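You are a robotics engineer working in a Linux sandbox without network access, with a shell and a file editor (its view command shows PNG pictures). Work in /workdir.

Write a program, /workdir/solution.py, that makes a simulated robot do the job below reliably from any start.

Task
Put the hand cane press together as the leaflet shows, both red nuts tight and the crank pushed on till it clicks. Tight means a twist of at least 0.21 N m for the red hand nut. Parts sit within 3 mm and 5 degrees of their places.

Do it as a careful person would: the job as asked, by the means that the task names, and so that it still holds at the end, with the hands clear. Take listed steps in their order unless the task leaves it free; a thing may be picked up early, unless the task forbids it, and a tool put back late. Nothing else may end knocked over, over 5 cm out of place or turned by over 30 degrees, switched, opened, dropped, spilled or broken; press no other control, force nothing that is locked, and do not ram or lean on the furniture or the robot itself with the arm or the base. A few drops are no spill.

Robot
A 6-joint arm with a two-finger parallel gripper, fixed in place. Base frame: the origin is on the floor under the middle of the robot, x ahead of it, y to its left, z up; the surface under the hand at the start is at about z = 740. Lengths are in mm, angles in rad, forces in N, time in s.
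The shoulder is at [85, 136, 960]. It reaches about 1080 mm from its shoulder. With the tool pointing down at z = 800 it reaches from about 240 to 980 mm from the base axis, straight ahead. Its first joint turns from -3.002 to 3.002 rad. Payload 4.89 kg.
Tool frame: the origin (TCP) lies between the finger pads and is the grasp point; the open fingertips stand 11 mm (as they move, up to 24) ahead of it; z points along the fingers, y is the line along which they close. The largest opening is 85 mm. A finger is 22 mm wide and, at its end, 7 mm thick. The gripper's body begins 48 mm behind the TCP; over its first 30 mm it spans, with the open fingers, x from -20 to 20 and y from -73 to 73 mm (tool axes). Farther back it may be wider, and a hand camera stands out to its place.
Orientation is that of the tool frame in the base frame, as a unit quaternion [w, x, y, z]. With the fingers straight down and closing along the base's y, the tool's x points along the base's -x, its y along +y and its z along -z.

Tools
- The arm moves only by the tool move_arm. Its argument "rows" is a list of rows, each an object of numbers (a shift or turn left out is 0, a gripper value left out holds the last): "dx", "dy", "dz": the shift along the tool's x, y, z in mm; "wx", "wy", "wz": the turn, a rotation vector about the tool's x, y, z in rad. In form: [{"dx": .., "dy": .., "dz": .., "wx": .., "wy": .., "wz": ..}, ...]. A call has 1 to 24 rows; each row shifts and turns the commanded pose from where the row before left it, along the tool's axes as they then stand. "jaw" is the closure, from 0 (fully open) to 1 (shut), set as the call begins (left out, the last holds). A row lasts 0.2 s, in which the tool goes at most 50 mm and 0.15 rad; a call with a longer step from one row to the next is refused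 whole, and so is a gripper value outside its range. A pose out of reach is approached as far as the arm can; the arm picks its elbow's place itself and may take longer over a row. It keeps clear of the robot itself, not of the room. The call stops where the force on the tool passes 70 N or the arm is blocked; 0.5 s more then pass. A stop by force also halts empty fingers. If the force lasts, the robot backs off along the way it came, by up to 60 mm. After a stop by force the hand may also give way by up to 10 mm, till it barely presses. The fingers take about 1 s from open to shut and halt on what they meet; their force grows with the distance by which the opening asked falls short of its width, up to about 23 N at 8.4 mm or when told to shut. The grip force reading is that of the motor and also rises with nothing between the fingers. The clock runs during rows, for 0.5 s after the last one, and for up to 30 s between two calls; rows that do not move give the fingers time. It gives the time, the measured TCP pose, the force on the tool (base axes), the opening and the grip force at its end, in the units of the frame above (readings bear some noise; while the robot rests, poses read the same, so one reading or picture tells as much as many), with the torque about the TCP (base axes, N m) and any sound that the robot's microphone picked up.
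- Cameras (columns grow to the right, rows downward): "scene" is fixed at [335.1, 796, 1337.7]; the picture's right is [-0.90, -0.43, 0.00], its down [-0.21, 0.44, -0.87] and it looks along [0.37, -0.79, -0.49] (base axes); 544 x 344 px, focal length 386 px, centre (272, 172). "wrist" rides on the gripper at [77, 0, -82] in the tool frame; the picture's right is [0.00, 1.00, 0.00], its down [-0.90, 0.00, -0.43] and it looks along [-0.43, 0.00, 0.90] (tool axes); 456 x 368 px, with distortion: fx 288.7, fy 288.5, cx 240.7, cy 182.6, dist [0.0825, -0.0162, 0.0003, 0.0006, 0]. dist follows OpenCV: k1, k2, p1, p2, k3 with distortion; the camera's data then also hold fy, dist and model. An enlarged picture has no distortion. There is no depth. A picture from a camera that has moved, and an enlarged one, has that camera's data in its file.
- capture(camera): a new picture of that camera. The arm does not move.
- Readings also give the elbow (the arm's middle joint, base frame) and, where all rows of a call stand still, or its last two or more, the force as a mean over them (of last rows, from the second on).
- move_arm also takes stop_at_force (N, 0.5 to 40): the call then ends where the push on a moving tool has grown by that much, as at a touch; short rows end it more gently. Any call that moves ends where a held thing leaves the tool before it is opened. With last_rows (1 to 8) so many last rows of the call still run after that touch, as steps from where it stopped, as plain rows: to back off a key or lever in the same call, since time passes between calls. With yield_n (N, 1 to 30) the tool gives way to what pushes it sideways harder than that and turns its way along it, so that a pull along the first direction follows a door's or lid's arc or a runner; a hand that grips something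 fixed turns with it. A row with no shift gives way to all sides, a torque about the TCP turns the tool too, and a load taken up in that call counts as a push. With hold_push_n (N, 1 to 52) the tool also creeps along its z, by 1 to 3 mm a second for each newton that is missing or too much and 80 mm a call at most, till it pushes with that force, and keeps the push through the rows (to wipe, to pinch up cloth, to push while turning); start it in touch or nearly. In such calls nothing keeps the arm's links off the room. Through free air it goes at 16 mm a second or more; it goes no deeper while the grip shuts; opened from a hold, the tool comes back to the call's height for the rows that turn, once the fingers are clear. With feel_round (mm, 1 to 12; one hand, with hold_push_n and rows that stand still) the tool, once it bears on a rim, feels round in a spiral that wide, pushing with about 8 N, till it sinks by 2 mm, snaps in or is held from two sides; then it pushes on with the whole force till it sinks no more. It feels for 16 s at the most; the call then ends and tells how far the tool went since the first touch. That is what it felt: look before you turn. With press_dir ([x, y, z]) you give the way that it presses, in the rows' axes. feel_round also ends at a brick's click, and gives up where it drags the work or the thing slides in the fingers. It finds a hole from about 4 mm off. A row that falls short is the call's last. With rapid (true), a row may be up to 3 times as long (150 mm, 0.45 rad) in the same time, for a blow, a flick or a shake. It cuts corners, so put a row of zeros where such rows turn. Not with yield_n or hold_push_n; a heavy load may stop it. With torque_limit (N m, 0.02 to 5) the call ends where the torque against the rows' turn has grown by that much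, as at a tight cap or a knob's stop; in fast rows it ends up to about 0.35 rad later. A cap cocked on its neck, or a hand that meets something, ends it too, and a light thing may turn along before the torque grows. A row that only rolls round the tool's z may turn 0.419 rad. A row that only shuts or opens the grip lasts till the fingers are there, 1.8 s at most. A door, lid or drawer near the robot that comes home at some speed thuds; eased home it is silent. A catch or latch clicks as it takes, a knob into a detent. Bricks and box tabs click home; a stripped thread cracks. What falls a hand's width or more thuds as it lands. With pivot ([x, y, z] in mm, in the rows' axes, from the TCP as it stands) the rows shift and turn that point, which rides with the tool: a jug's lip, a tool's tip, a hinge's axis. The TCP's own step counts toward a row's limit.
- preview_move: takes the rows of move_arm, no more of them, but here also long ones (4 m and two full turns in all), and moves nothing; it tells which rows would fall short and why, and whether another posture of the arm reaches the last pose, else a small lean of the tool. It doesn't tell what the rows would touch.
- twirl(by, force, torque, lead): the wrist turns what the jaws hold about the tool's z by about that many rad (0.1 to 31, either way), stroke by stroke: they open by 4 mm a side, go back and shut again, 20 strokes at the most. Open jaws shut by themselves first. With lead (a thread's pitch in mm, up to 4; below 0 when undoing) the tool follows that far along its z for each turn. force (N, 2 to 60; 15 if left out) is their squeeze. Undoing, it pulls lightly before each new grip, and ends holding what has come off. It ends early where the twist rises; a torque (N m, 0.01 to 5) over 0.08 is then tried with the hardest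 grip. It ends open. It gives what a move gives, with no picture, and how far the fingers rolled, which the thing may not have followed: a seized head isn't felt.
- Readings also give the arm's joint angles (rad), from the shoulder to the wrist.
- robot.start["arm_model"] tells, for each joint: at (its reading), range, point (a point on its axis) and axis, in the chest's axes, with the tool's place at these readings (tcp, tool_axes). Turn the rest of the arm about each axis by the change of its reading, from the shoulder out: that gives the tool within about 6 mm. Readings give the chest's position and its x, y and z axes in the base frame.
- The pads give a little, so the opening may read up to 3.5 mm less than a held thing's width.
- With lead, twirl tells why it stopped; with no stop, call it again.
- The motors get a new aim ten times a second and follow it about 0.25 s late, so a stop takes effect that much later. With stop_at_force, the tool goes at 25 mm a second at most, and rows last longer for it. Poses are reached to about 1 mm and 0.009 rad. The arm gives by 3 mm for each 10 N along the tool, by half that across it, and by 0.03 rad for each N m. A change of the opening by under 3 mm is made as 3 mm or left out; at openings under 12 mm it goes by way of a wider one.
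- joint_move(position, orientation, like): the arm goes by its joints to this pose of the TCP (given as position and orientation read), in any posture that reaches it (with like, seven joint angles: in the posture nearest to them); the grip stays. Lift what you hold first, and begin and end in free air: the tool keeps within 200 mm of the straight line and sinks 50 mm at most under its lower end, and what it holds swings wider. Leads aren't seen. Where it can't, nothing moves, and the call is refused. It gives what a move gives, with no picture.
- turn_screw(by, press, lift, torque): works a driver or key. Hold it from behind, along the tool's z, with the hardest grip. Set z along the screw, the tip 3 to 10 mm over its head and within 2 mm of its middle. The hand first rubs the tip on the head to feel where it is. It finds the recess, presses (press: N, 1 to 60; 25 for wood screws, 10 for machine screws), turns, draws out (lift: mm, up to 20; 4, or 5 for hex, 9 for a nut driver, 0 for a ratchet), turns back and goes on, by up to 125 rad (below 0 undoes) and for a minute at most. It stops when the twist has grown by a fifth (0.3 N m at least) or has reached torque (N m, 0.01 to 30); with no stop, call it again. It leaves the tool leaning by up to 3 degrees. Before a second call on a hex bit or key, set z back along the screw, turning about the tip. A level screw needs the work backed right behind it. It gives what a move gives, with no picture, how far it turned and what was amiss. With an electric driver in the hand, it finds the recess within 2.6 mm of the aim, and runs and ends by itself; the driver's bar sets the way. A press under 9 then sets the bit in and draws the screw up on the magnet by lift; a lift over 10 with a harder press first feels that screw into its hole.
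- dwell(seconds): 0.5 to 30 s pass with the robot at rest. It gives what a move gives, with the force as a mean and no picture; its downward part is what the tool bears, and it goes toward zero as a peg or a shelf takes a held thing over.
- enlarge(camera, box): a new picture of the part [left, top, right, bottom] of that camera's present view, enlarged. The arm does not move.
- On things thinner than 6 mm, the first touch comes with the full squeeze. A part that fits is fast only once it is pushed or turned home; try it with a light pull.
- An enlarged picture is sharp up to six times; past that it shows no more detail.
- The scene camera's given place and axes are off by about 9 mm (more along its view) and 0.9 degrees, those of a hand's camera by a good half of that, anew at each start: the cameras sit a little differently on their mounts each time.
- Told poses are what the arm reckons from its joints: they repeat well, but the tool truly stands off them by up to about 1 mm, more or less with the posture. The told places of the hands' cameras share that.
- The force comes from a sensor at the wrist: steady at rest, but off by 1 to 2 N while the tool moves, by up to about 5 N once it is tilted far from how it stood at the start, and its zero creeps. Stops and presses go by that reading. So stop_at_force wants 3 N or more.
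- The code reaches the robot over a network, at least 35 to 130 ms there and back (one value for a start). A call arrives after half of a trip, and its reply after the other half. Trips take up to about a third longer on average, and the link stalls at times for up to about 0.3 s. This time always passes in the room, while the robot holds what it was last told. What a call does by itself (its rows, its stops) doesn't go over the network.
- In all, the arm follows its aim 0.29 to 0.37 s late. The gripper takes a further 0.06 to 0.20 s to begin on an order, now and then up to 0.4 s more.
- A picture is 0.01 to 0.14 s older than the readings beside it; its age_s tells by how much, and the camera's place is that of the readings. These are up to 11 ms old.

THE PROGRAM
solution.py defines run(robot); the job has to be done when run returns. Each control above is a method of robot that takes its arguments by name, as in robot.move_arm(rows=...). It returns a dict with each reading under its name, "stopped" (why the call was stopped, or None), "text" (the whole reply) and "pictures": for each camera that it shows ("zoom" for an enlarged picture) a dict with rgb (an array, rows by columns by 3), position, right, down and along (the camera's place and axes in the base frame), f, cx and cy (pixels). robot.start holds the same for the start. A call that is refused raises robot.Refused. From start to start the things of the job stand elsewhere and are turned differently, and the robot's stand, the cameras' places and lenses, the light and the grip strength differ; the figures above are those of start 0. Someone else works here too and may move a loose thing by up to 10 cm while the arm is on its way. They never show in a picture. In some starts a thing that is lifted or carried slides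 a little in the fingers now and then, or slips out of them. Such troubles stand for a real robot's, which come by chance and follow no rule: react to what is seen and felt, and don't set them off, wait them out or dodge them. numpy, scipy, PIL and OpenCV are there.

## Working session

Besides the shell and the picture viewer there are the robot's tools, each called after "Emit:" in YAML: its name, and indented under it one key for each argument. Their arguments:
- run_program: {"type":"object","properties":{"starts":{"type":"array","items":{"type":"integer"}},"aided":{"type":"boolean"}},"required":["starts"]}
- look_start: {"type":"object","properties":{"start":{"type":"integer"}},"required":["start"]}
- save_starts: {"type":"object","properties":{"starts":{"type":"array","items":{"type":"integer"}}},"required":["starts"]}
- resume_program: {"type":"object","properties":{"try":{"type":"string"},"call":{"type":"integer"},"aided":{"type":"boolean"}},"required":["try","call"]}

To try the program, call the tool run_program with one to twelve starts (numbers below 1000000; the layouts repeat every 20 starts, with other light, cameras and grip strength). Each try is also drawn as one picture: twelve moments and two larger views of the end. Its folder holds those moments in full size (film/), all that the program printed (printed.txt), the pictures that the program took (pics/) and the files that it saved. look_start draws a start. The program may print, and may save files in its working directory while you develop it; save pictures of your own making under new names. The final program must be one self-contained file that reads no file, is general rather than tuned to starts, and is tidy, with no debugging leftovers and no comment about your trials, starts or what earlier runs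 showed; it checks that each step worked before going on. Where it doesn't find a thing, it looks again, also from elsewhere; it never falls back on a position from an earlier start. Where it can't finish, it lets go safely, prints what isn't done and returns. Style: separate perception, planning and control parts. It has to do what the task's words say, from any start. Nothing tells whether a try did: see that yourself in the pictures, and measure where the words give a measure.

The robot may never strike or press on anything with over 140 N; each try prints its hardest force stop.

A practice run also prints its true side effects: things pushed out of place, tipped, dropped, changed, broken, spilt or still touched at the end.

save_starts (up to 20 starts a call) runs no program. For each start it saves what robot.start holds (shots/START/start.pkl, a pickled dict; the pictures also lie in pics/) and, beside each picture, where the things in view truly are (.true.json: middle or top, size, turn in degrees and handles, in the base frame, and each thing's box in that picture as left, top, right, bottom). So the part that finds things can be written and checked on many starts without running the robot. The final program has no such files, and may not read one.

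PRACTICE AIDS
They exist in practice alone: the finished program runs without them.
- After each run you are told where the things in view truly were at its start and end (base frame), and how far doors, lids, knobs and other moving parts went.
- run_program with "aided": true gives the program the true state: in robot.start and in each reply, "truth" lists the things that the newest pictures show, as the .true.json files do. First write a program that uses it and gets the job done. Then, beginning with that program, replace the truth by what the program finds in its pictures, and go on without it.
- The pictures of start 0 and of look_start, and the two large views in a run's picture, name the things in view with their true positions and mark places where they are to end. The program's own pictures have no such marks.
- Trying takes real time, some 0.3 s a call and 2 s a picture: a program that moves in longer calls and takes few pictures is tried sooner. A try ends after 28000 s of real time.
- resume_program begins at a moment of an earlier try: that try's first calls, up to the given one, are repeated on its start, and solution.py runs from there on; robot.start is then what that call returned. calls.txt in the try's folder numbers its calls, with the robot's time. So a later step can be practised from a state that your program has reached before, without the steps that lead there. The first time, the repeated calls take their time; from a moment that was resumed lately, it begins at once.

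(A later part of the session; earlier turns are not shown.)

View /workdir/v/all_wrist_1.png

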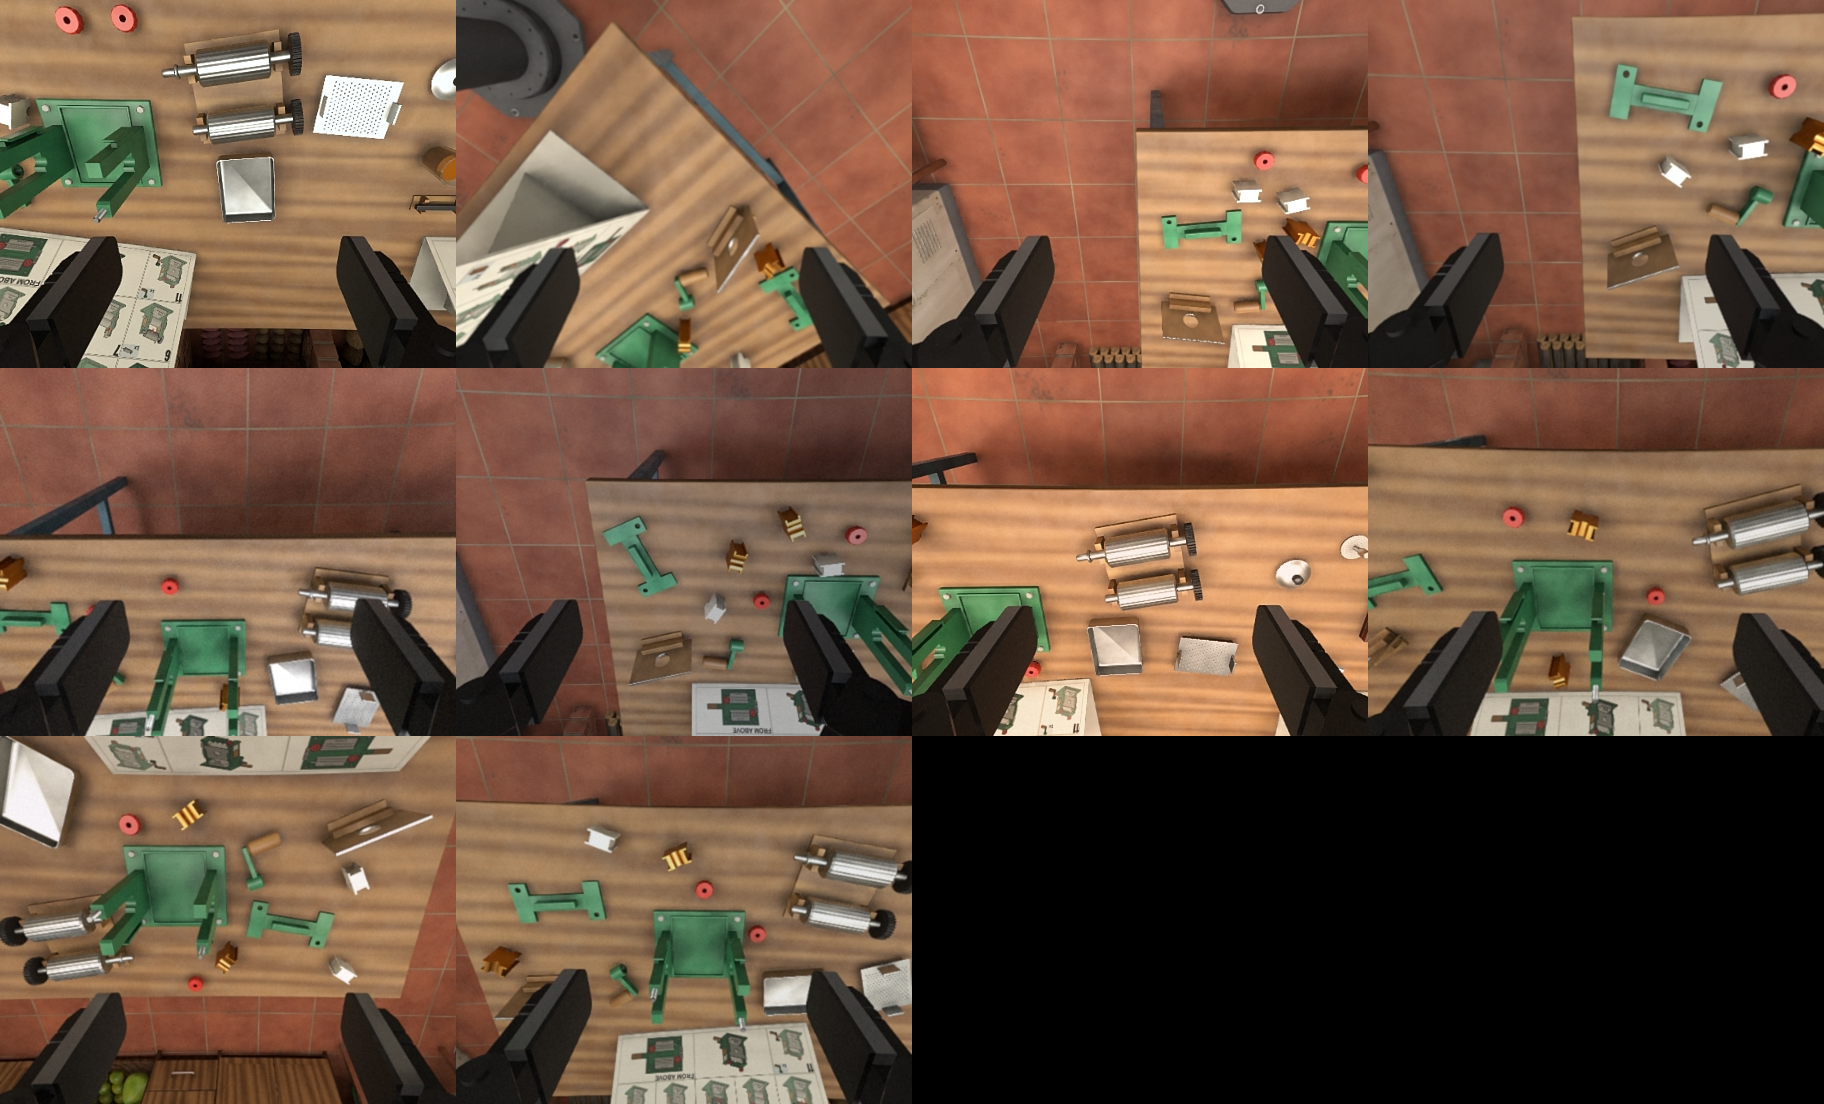

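View /workdir/v/all_scene_1.png

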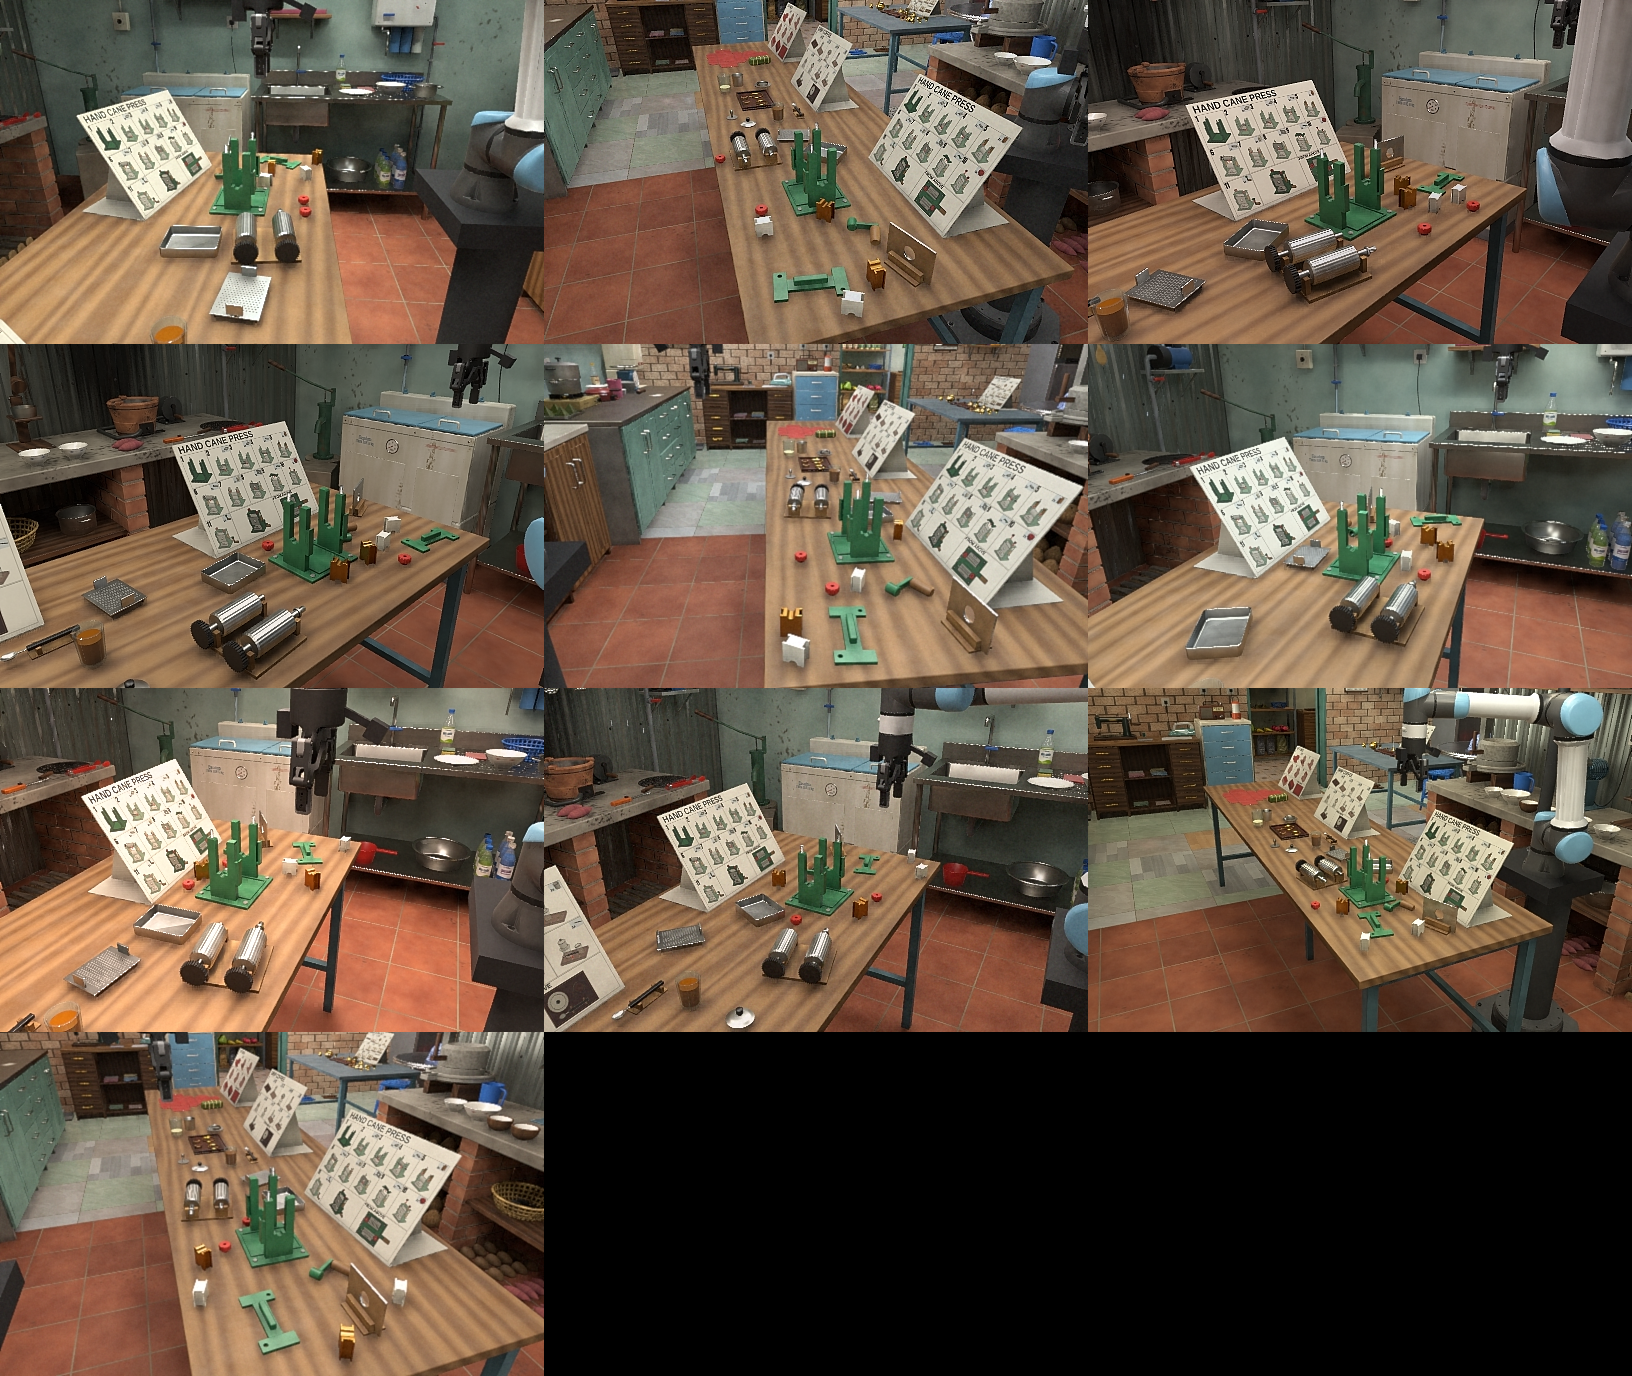

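```bash
mkdir -p /workdir/dev && cd /workdir && cat > dev/base.py <<'EOF'
import numpy as np, cv2, pickle, time
from scipy.spatial.transform import Rotation as Rot

def quat_R(q): return Rot.from_quat([q[1],q[2],q[3],q[0]]).as_matrix()
def R_quat(R):
    q=Rot.from_matrix(R).as_quat(); return [float(q[3]),float(q[0]),float(q[1]),float(q[2])]
def Rz(a): return Rot.from_rotvec([0,0,a]).as_matrix()
DOWN=np.diag([-1.,1,-1])
def down(yaw): return Rz(yaw)@DOWN
CAMP=np.array([77.,0,-82]); 
CAMR=np.array([[0,1,0],[-0.903,0,-0.43],[-0.43,0,0.903]]).T
def look_pose(eye,target,right):
    eye=np.array(eye,float); a=np.array(target,float)-eye; a/=np.linalg.norm(a)
    r=np.array(right,float); r-=a*(r@a); r/=np.linalg.norm(r); d=np.cross(a,r)
    R=np.stack([r,d,a],1)@CAMR.T
    R=Rot.from_matrix(R).as_matrix()
    return eye-R@CAMP,R
class Arm:
    def __init__(s,robot):
        s.r=robot; s.take(robot.start); s.n=0
    def take(s,o):
        s.o=o; s.p=np.array(o['position'],float); s.R=quat_R(o['orientation']); return o
    def rows(s,p,R,step=45.,turn=0.14,p0=None,R0=None):
        p0=s.p if p0 is None else p0; R0=s.R if R0 is None else R0
        d=np.array(p,float)-p0; w=Rot.from_matrix(R0.T@R).as_rotvec()
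        n=max(1,int(np.ceil(max(np.linalg.norm(d)/step,np.linalg.norm(w)/turn))))
        out=[]
        for i in range(n):
            Ri=R0@Rot.from_rotvec(w*i/n).as_matrix(); t=Ri.T@d/n
            out.append(dict(dx=t[0],dy=t[1],dz=t[2],wx=w[0]/n,wy=w[1]/n,wz=w[2]/n))
        return [{k:float(v) for k,v in r.items()} for r in out]
    def go(s,p,R=None,step=45.,turn=0.14,**kw):
        R=s.R if R is None else R
        rows=s.rows(p,R,step,turn)
        for i in range(0,len(rows),24):
            o=s.take(s.r.move_arm(rows=rows[i:i+24],**kw))
            if o['stopped']: print('STOP',o['stopped']); break
        print('go',np.round(p,1),'err',np.round(s.p-p,2),np.round(Rot.from_matrix(s.R@R.T).as_rotvec(),4),'t',o['clock'])
        return o
    def save(s,o,name):
        pickle.dump({k:v for k,v in o.items()},open(name+'.pkl','wb'))
    def zoom(s,box,name,cam='wrist'):
        o=s.r.enlarge(camera=cam,box=[int(b) for b in box]); s.save(o,name); return o
EOF
cat > dev/e1.py <<'EOF'
def run(robot):
    a=Arm(robot)
    p,R=look_pose([800,20,1150],[1090,20,860],[0,1,0])
    o=a.go(p,R); print(o['text']); print(o.keys(), o['pictures'].keys())
    t=time.time()
    o=robot.capture(camera='wrist'); print(o['text']); print({k:v for k,v in o['pictures']['wrist'].items() if k!='rgb'})
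    o=a.zoom([0,0,456,368],'z0'); print(o['text']); print({k:(v if k!='rgb' else v.shape) for k,v in o['pictures']['zoom'].items()})
    o=a.zoom([100,100,300,200],'z1'); print(o['text']); print({k:(v if k!='rgb' else v.shape) for k,v in o['pictures']['zoom'].items()})
    o=a.zoom([200,100,260,160],'z2'); print(o['text']); print({k:(v if k!='rgb' else v.shape) for k,v in o['pictures']['zoom'].items()})
    o=a.zoom([40,60,220,220],'z3','scene'); print(o['text']); print({k:(v if k!='rgb' else v.shape) for k,v in o['pictures']['zoom'].items()})
    print(o.get('truth'))
EOF
cat dev/base.py dev/e1.py > solution.py
```

```text
(no output)
```

Emit:
run_program:
  starts: [0]
  aided: true

```text
start 0: the program ran to its end; ended at 2 s after 6 calls; force stops 0; side effects: none; picture: runs/002_start0/film.png
truly, at the start (base frame, mm): juice pan middle [879.0, 195.0, 753.0], turned -59.0 degrees; juice sieve middle [908.0, 368.0, 758.0], turned -42.0 degrees; long-shaft roller middle [641.0, 319.0, 780.0], turned 172.0 degrees; short-shaft roller middle [726.0, 319.0, 780.0], turned 172.0 degrees; bronze bearing middle [809.0, -340.0, 765.0], turned 25.0 degrees; nylon bearing middle [644.0, -9.0, 760.0], turned 1.0 degrees; bronze bearing middle [612.0, -110.0, 765.0], turned -92.0 degrees; nylon bearing middle [653.0, -394.0, 760.0], turned 71.0 degrees; top bridge middle [658.0, -303.0, 752.0], turned 180.0 degrees; feed guard middle [1018.0, -278.0, 789.0], turned -126.0 degrees; red hand nut middle [627.0, 176.0, 750.0], turned -70.0 degrees; red hand nut middle [676.0, -205.0, 750.0], turned -8.0 degrees; hand crank middle [844.0, -194.0, 752.0], turned -145.0 degrees
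truly, at the end (base frame, mm): juice pan middle [879.0, 195.0, 753.0], turned -59.0 degrees; juice sieve middle [908.0, 368.0, 758.0], turned -42.0 degrees; long-shaft roller middle [641.0, 319.0, 780.0], turned 172.0 degrees; short-shaft roller middle [726.0, 319.0, 780.0], turned 172.0 degrees; bronze bearing middle [809.0, -340.0, 765.0], turned 25.0 degrees; nylon bearing middle [644.0, -9.0, 760.0], turned 1.0 degrees; bronze bearing middle [612.0, -110.0, 765.0], turned -92.0 degrees; nylon bearing middle [653.0, -394.0, 760.0], turned 71.0 degrees; top bridge middle [658.0, -303.0, 752.0], turned 180.0 degrees; feed guard middle [1018.0, -278.0, 789.0], turned -126.0 degrees; red hand nut middle [627.0, 176.0, 750.0], turned -70.0 degrees; red hand nut middle [676.0, -205.0, 750.0], turned -8.0 degrees; hand crank middle [844.0, -194.0, 752.0], turned -145.0 degrees; cane press leaflet middle [1089.0, 49.0, 873.0], turned -92.0 degrees
4]), 'down': array([ 0.709 , -0.0016,  0.7052]), 'along': array([ 7.052e-01, -4.000e-04, -7.090e-01]), 'f': 1806.6, 'cx': 294.7, 'cy': 513.7, 'age_s': 0.032, 'rgb': (373, 456, 3)}
2.15 times; it has an f, cx and cy of its own
{'position': array([ 335.1,  796. , 1337.7]), 'right': array([-0.9037, -0.4281,  0.    ]), 'down': array([-0.2096,  0.4424, -0.872 ]), 'along': array([ 0.3733, -0.788 , -0.4896]), 'f': 830.7, 'cx': 577.3, 'cy': 240.8, 'age_s': 0.087, 'rgb': (344, 544, 3)}
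[{'name': 'juice pan', 'centre': [879.0, 195.0, 753.0], 'size': [96.0, 124.0, 26.0], 'yaw': -59.0, 'tilt': 0, 'foot_top_z': [740.0, 766.0]}, {'name': 'juice sieve', 'centre': [908.0, 368.0, 758.0], 'size': [86.0, 114.0, 36.0], 'yaw': -42.0, 'tilt': 0, 'foot_top_z': [740.0, 776.0]}, {'name': 'long-shaft roller', 'centre': [641.0, 319.0, 780.0], 'size': [49.0, 49.0, 187.0], 'yaw': 172.0, 'tilt': 90, 'foot_top_z': [753.0, 806.0]}, {'name': 'short-shaft roller', 'centre': [726.0, 319.0, 780.0], 'size': [49.0, 49.0, 162.0], 'yaw': 172.0, 'tilt': 90, 'foot_top_z': [753.0, 806.0]}, {'name': 'bronze bearing', 'centre': [809.0, -340.0, 765.0], 'size': [23.0, 40.0, 50.0], 'yaw': 25.0, 'tilt': 0, 'foot_top_z': [740.0, 790.0]}, {'name': 'nylon bearing', 'centre': [644.0, -9.0, 760.0], 'size': [23.0, 40.0, 40.0], 'yaw': 1.0, 'tilt': 0, 'foot_top_z': [740.0, 780.0]}, {'name': 'bronze bearing', 'centre': [612.0, -110.0, 765.0], 'size': [23.0, 40.0, 50.0], 'yaw': -92.0, 'tilt': 0, 'foot_top_z': [740.0, 790.0]}, {'name': 'nylon bearing', 'centre': [653.0, -394.0, 760.0], 'size': [23.0, 40.0, 40.0], 'yaw': 71.0, 'tilt': 0, 'foot_top_z': [740.0, 780.0]}, {'name': 'top bridge', 'centre': [658.0, -303.0, 752.0], 'size': [152.0, 74.0, 24.0], 'yaw': 180.0, 'tilt': 0, 'foot_top_z': [740.0, 764.0]}, {'name': 'feed guard', 'centre': [1018.0, -278.0, 789.0], 'size': [122.0, 4.0, 86.0], 'yaw': -126.0, 'tilt': 0, 'foot_top_z': [746.0, 832.0]}, {'name': 'red hand nut', 'centre': [627.0, 176.0, 750.0], 'size': [32.0, 32.0, 20.0], 'yaw': -70.0, 'tilt': 0, 'foot_top_z': [740.0, 760.0]}, {'name': 'red hand nut', 'centre': [676.0, -205.0, 750.0], 'size': [32.0, 32.0, 20.0], 'yaw': -8.0, 'tilt': 0, 'foot_top_z': [740.0, 760.0]}, {'name': 'hand crank', 'centre': [844.0, -194.0, 752.0], 'size': [24.0, 80.0,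 76.0], 'yaw': -145.0, 'tilt': 90, 'foot_top_z': [740.0, 764.0]}, {'name': 'cane press leaflet', 'centre': [1089.0, 49.0, 873.0], 'size': [420.0, 193.0, 265.0], 'yaw': -92.0, 'tilt': 0, 'foot_top_z': [740.0, 1005.0]}]
```

```bash
cd /workdir && ls -R runs/002_start0; cat runs/002_start0/printed.txt | cut -c1-700; cat runs/002_start0/calls.txt
```

```text
runs/002_start0:
calls.txt
film
film.png
pics
printed.txt
solution.py
z0.pkl
z1.pkl
z2.pkl
z3.pkl

runs/002_start0/film:
00_0s.png
01_0s.png
02_0s.png
03_0s.png
04_0s.png
05_0s.png
06_2s.png
07_2s.png
08_2s.png
09_2s.png
10_2s.png
11_2s.png

runs/002_start0/pics:
000_scene.json
000_scene.png
000_wrist.json
000_wrist.png
002_wrist.json
002_wrist.png
003_zoom.json
003_zoom.png
004_zoom.json
004_zoom.png
005_zoom.json
005_zoom.png
006_zoom.json
006_zoom.png
go [ 900.    20.  1098.5] err [-0.09 -0.5   0.23] [0.     0.0034 0.    ] t 2.1
clock: 2.1
position: [899.9, 19.5, 1098.7]
orientation: [0.168, 0.0, 0.986, 0.0]
contact_force: [-0.4, 0.2, -1.5]
moment: [-0.01, -0.17, -0.01]
gripper_width: 85.2
grasp_force: 0.1
joint angles: [-0.152, 0.663, 0.0, 0.908, 1.904, 1.52, -0.143]
elbow: [319.9, -32.9, 1295.0]
joints allow a turn about the tool's z of: [3.142, -2.793]
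chest position: [-0.1, -0.1, 959.8]
chest axes: [[1.0, 0.0, 0.0], [0.0, 1.0, 0.0], [0.0, 0.0, 1.0]]
dict_keys(['stopped', 'text', 'clock', 'position', 'orientation', 'contact_force', 'moment', 'gripper_width', 'grasp_force', 'joint angles', 'elbow', "joints allow a turn about the tool's z of", 'chest position', 'chest axes', 'truth', 'pictures']) dict_keys([])
taken
{'position': array([ 800. ,   19.8, 1150.3]), 'right': array([1.3e-03, 1.0e+00, 5.0e-04]), 'down': array([ 0.7099, -0.0014,  0.7043]), 'along': array([ 7.043e-01, -5.000e-04, -7.099e-01]), 'f': 288.7, 'cx': 240.7, 'cy': 182.6, 'fy': 288.5, 'dist': array([ 0.0825, -0.0162,  0.0003,  0.0006,  0.    ]), 'model': 'radial', 'age_s': 0.038}
1.04 times; it has an f, cx and cy of its own
{'position': array([ 800.1,   20. , 1150. ]), 'right': array([1.4e-03, 1.0e+00, 6.0e-04]), 'down': array([ 0.7096, -0.0015,  0.7046]), 'along': array([ 7.046e-01, -5.000e-04, -7.096e-01]), 'f': 300.7, 'cx': 240.0, 'cy': 185.0, 'age_s': 0.021, 'rgb': (373, 456, 3)}
2.31 times; it has an f, cx and cy of its own
{'position': array([ 800.1,   20.1, 1149.8]), 'right': array([1.4e-03, 1.0e+00, 7.0e-04]), 'down': array([ 0.7093, -0.0016,  0.705 ]), 'along': array([ 7.050e-01, -4.000e-04, -7.093e-01]), 'f': 667.1, 'cx': 319.5, 'cy': 260.8, 'age_s': 0.015, 'rgb': (373, 456, 3)}
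6.26 times; it has an f, cx and cy of its own
{'position': array([ 800.1,   20.2, 1149.8]), 'right': array([1.4e-03, 1.0e+00, 8.0e-04]), 'down': array([ 0.709 , -0.0016,  0.7052]), 'along': array([ 7.052e-01, -4.000e-04, -7.090e-01]), 'f': 1806.6, 'cx': 294.7, 'cy': 513.7, 'age_s': 0.032, 'rgb': (373, 456, 3)}
2.15 times; it has an f, cx and cy of its own
{'position': array([ 335.1,  796. , 1337.7]), 'right': array([-0.9037, -0.4281,  0.    ]), 'down': array([-0.2096,  0.4424, -0.872 ]), 'along': array([ 0.3733, -0.788 , -0.4896]), 'f': 830.7, 'cx': 577.3, 'cy': 240.8, 'age_s': 0.087, 'rgb': (344, 544, 3)}
[{'name': 'juice pan', 'centre': [879.0, 195.0, 753.0], 'size': [96.0, 124.0, 26.0], 'yaw': -59.0, 'tilt': 0, 'foot_top_z': [740.0, 766.0]}, {'name': 'juice sieve', 'centre': [908.0, 368.0, 758.0], 'size': [86.0, 114.0, 36.0], 'yaw': -42.0, 'tilt': 0, 'foot_top_z': [740.0, 776.0]}, {'name': 'long-shaft roller', 'centre': [641.0, 319.0, 780.0], 'size': [49.0, 49.0, 187.0], 'yaw': 172.0, 'tilt': 90, 'foot_top_z': [753.0, 806.0]}, {'name': 'short-shaft roller', 'centre': [726.0, 319.0, 780.0], 'size': [49.0, 49.0, 162.0], 'yaw': 172.0, 'tilt': 90, 'foot_top_z': [753.0, 806.0]}, {'name': 'bronze bearing', 'centre': [809.0, -340.0, 765.0], 'size': [23.0, 40.0, 50.0], 'yaw': 25.0, 'tilt': 0, 'foot
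1 2.1 s move_arm
2 2.2 s capture
3 2.2 s enlarge
4 2.3 s enlarge
5 2.3 s enlarge
6 2.4 s enlarge
```

View /workdir/runs/002_start0/film.png

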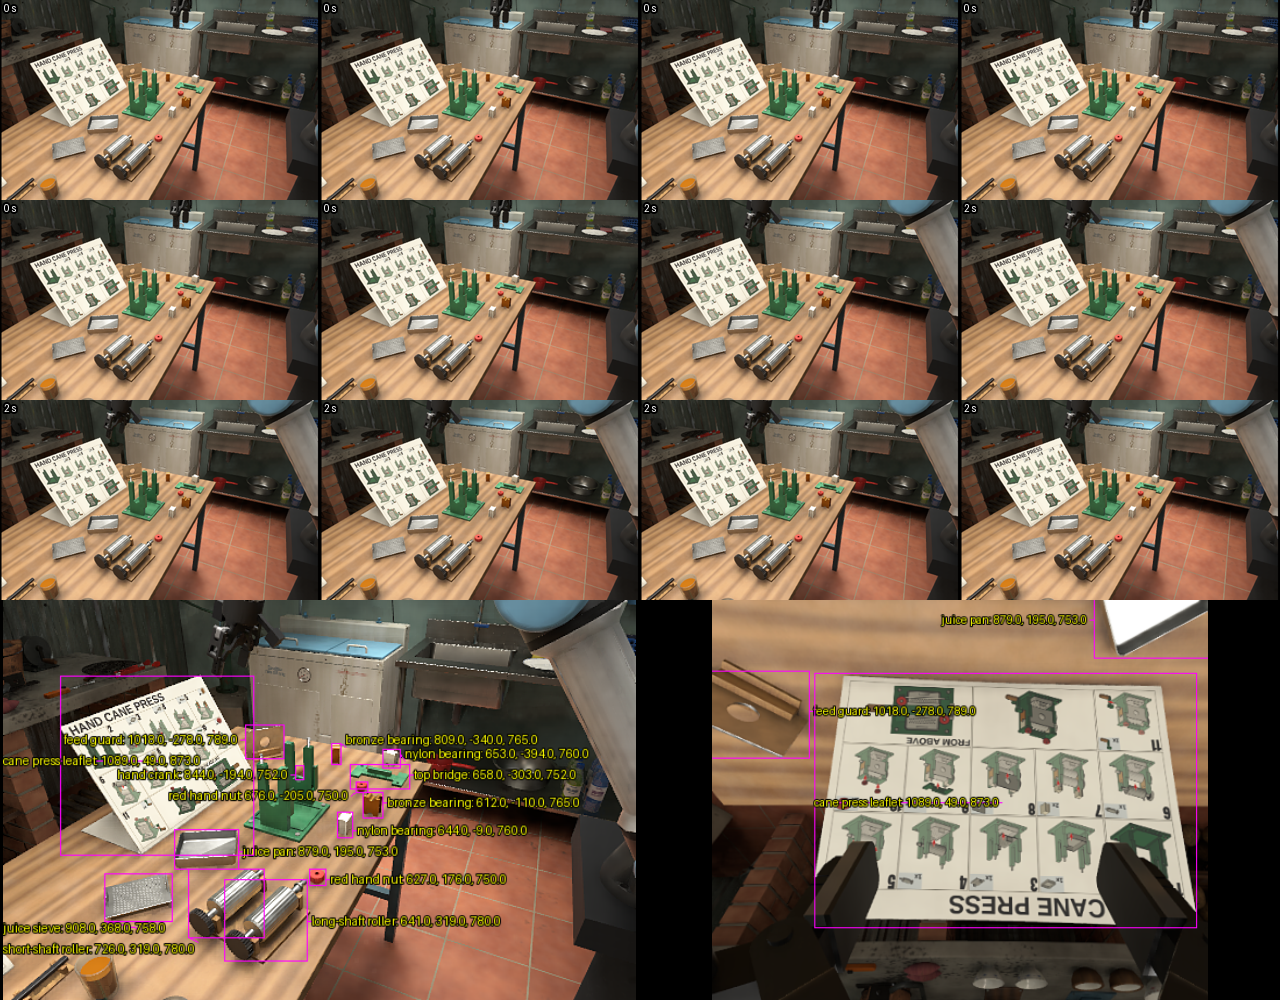

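```bash
cd /workdir && cat >> dev/base.py <<'EOF'
    def zoom_at(s,P,half,name):
        """half: half width in mm at the point"""
        c=s.p+s.R@CAMP; C=s.R@CAMR; q=C.T@(np.array(P,float)-c)
        x,y=q[:2]/q[2]; r2=x*x+y*y; k=1+0.0825*r2-0.0162*r2*r2
        u,v=240.7+288.7*x*k,182.6+288.5*y*k; h=half/q[2]*288.7
        b=[max(0,u-h),max(0,v-h*0.81),min(456,u+h),min(368,v+h*0.81)]
        return s.zoom(b,name)
EOF
cat > dev/e1.py <<'EOF'
def run(robot):
    a=Arm(robot)
    p,R=look_pose([800,20,1150],[1090,20,860],[0,1,0])
    a.go(p,R)
    for j,(t,b) in enumerate([(70,130),(128,200),(190,275)]):
        if j==2:
            p,R=look_pose([820,40,1200],[1200,40,950],[0,1,0]); 
            p,R=look_pose([830,40,1190],[1190,40,990],[0,1,0]); a.go(p,R)
            robot.capture(camera='wrist')
            break
        l,r=[(115,425),(105,435)][j]
        if j==0:
            for bx in ([135,65,235,140],[245,65,340,140],[345,68,430,138]): a.zoom(bx,'z')
        else:
            for i in range(5):
                c=l+(r-l)*(i+.5)/5; a.zoom([c-45,t-2,c+45,b+3],'z')
    for i in range(5):
        a.zoom_at([1128,49+(i-2)*81,925],56,'z')
EOF
cat dev/base.py dev/e1.py > solution.py
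```

```text
(no output)
```

Emit:
run_program:
  starts: [0]
  aided: true

```text
start 0: the program ran to its end; ended at 4 s after 16 calls; force stops 0; side effects: none; picture: runs/003_start0/film.png
truly, at the start (base frame, mm): juice pan middle [879.0, 195.0, 753.0], turned -59.0 degrees; juice sieve middle [908.0, 368.0, 758.0], turned -42.0 degrees; long-shaft roller middle [641.0, 319.0, 780.0], turned 172.0 degrees; short-shaft roller middle [726.0, 319.0, 780.0], turned 172.0 degrees; bronze bearing middle [809.0, -340.0, 765.0], turned 25.0 degrees; nylon bearing middle [644.0, -9.0, 760.0], turned 1.0 degrees; bronze bearing middle [612.0, -110.0, 765.0], turned -92.0 degrees; nylon bearing middle [653.0, -394.0, 760.0], turned 71.0 degrees; top bridge middle [658.0, -303.0, 752.0], turned 180.0 degrees; feed guard middle [1018.0, -278.0, 789.0], turned -126.0 degrees; red hand nut middle [627.0, 176.0, 750.0], turned -70.0 degrees; red hand nut middle [676.0, -205.0, 750.0], turned -8.0 degrees; hand crank middle [844.0, -194.0, 752.0], turned -145.0 degrees
truly, at the end (base frame, mm): juice pan middle [879.0, 195.0, 753.0], turned -59.0 degrees; juice sieve middle [908.0, 368.0, 758.0], turned -42.0 degrees; long-shaft roller middle [641.0, 319.0, 780.0], turned 172.0 degrees; short-shaft roller middle [726.0, 319.0, 780.0], turned 172.0 degrees; bronze bearing middle [809.0, -340.0, 765.0], turned 25.0 degrees; nylon bearing middle [644.0, -9.0, 760.0], turned 1.0 degrees; bronze bearing middle [612.0, -110.0, 765.0], turned -92.0 degrees; nylon bearing middle [653.0, -394.0, 760.0], turned 71.0 degrees; top bridge middle [658.0, -303.0, 752.0], turned 180.0 degrees; feed guard middle [1018.0, -278.0, 789.0], turned -126.0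 degrees; red hand nut middle [627.0, 176.0, 750.0], turned -70.0 degrees; red hand nut middle [676.0, -205.0, 750.0], turned -8.0 degrees; hand crank middle [844.0, -194.0, 752.0], turned -145.0 degrees; cane press leaflet middle [1089.0, 49.0, 873.0], turned -92.0 degrees
go [ 900.    20.  1098.5] err [-0.29  0.    0.33] [-0.002   0.0054 -0.0003] t 2.1
go [ 940.3   40.  1167.9] err [-0.5  -0.6  -0.12] [ 0.0025 -0.0008 -0.0013] t 3.8
```

```bash
cd /workdir && cat > dev/mos.py <<'EOF'
import sys,glob
from PIL import Image, ImageDraw
def mos(files,out,n=4,rot=0,scale=1.0):
    ims=[Image.open(f).convert('RGB') for f in files]
    if rot: ims=[i.rotate(rot) for i in ims]
    if scale!=1: ims=[i.resize((int(i.width*scale),int(i.height*scale)),Image.LANCZOS) for i in ims]
    w=max(i.width for i in ims);h=max(i.height for i in ims)
    M=Image.new('RGB',(w*min(n,len(ims)),h*((len(ims)+n-1)//n)))
    for k,(im,f) in enumerate(zip(ims,files)):
        ImageDraw.Draw(im).text((3,3),f.split('/')[-1][:-4],fill=(255,0,255)); M.paste(im,((k%n)*w,(k//n)*h))
    M.save(out)
if __name__=='__main__':
    out,n,rot,scale=sys.argv[1],int(sys.argv[2]),int(sys.argv[3]),float(sys.argv[4]); mos(sys.argv[5:],out,n,rot,scale)
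EOF
P=runs/003_start0/pics; ls $P | grep png; python3 dev/mos.py v/l1.png 3 180 1.3 $P/016_zoom.png $P/015_zoom.png $P/014_zoom.png $P/013_zoom.png $P/012_zoom.png $P/009_zoom.png;  python3 dev/mos.py v/l2.png 3 180 1.3  $P/008_zoom.png $P/007_zoom.png $P/006_zoom.png $P/005_zoom.png $P/004_zoom.png $P/003_zoom.png; python3 dev/mos.py v/l3.png 2 180 2 $P/003_zoom.png $P/002_zoom.png
```

```text
000_scene.png
000_wrist.png
002_zoom.png
003_zoom.png
004_zoom.png
005_zoom.png
006_zoom.png
007_zoom.png
008_zoom.png
009_zoom.png
011_wrist.png
012_zoom.png
013_zoom.png
014_zoom.png
015_zoom.png
016_zoom.png
```

View /workdir/v/l1.png

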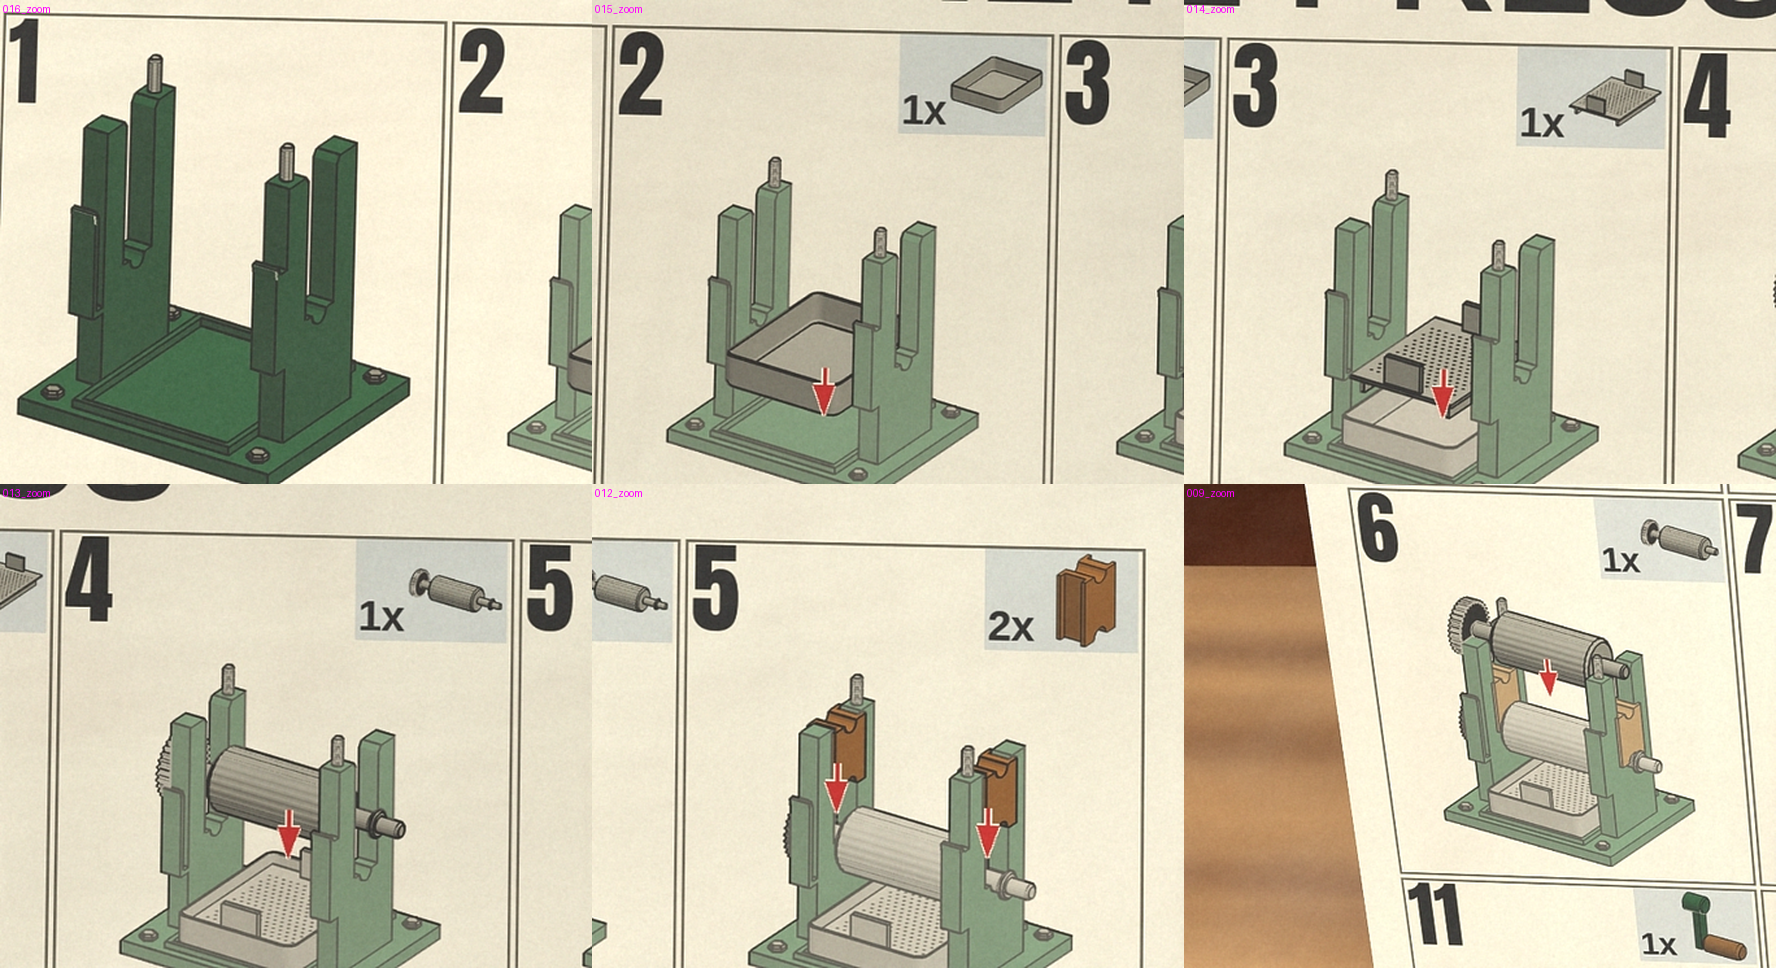

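View /workdir/v/l2.png

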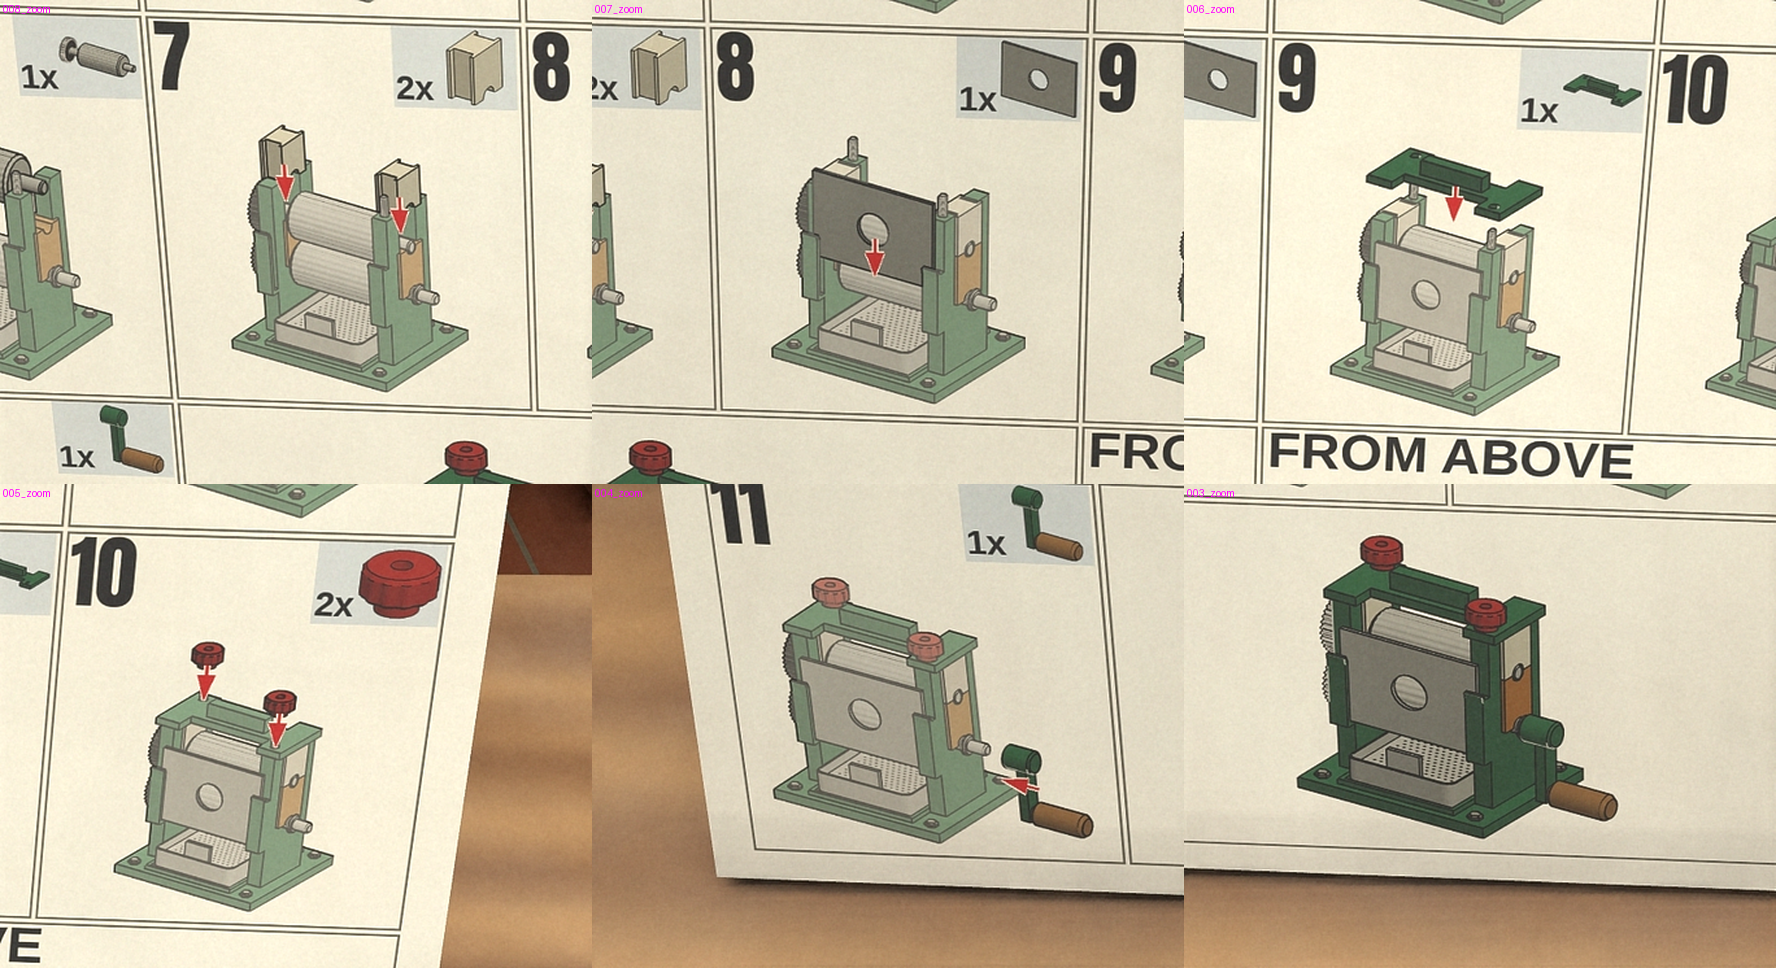

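View /workdir/v/l3.png

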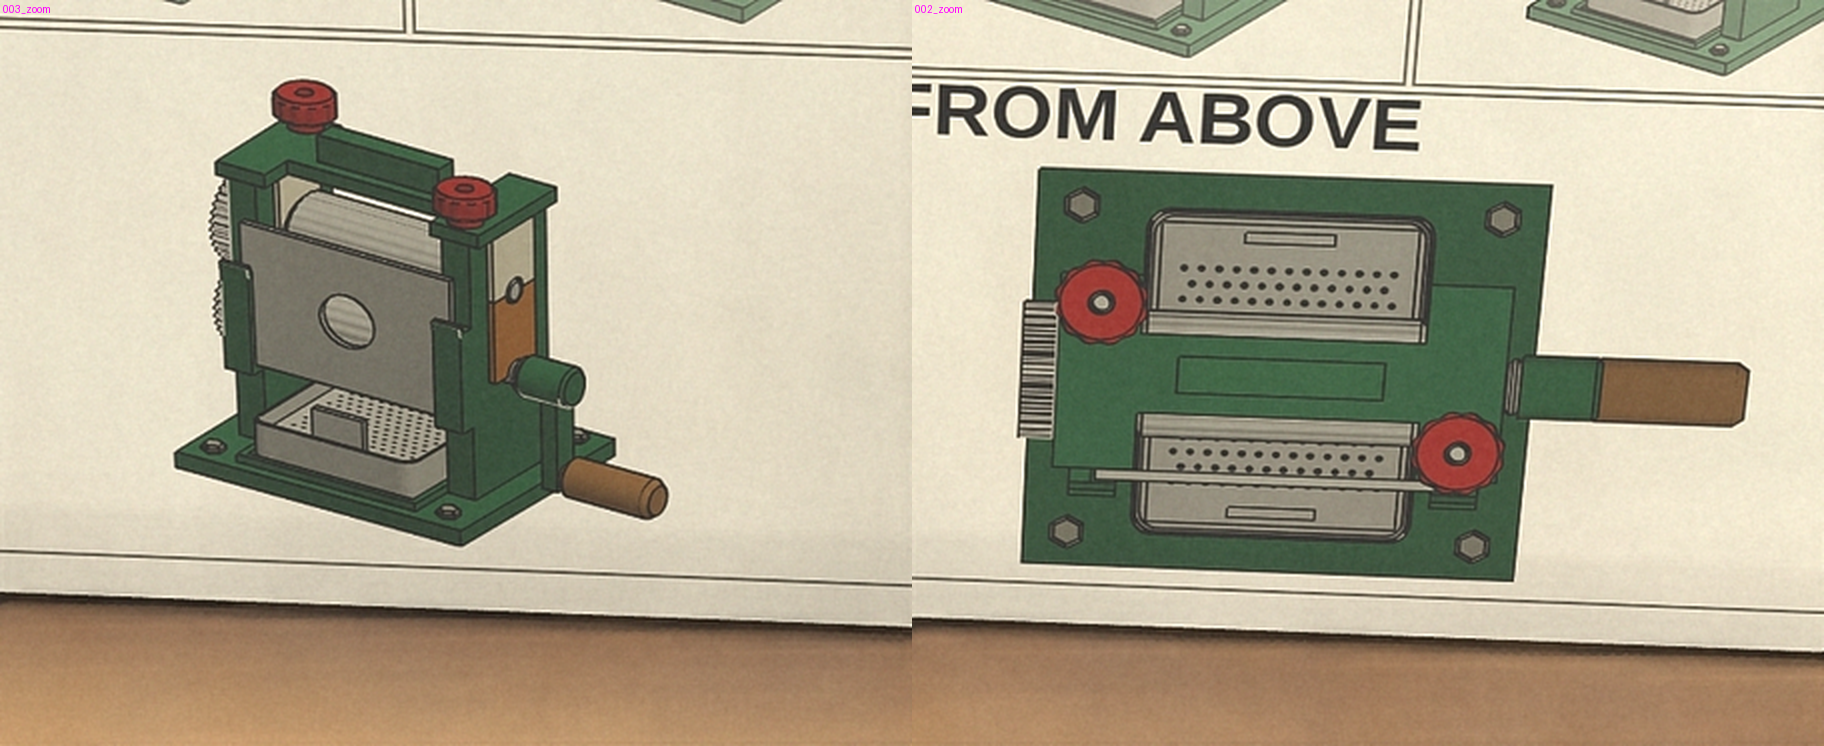

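```bash
cd /workdir && cat > dev/e2.py <<'EOF'
def view(a,T,az,el,dist,half,name,up=True):
    """camera stands at azimuth az (deg) from the target"""
    az=np.radians(az); el=np.radians(el)
    d=np.array([np.cos(az)*np.cos(el),np.sin(az)*np.cos(el),np.sin(el)])
    p,R=look_pose(np.array(T)+d*dist,T,[np.sin(az),-np.cos(az),0])
    # turn about the vertical first, so that the wrist does not wrap
    a.goy(p,R,az-np.pi)
    o=a.zoom_at(T,half,name)
def goy(s,p,R,yaw):
    y0=getattr(s,'yaw',0.)
    n=int(np.ceil(abs(yaw-y0)/1.5))
    if n>1:
        p0=s.p.copy(); R0=s.R.copy(); z=max(p0[2],p[2],1020)
        s.go([p0[0],p0[1],z],R0)
        for i in range(1,n+1):
            q=p0+(p-p0)*i/n; q[2]=z
            s.go(q,down(y0+(yaw-y0)*i/n))
    s.yaw=yaw
    if min(s.p[2],p[2])<1000:
        z=1020; s.go([s.p[0],s.p[1],max(z,s.p[2])]); s.go([p[0],p[1],max(z,p[2])],R)
    s.go(p,R); s.take(s.r.dwell(seconds=0.5))
Arm.goy=goy
def run(robot):
    a=Arm(robot)
    F=[790,-1,830]
    k=0
    for az,el,dist in [(180,88,330),(180,60,330),(180,35,330),(135,45,330),(90,45,330),(90,70,330),(45,55,330),(20,70,330),(225,45,330),(270,45,330),(270,70,330),(315,55,330)]:
        view(a,F,az,el,dist,135,f'f{k}'); k+=1
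        if az in(180,90,270,45):
            a.zoom_at([790,-62,880],60,f'f{k}'); k+=1
            a.zoom_at([790,60,880],60,f'f{k}'); k+=1
EOF
cat dev/base.py dev/e2.py > solution.py
```

```text
(no output)
```

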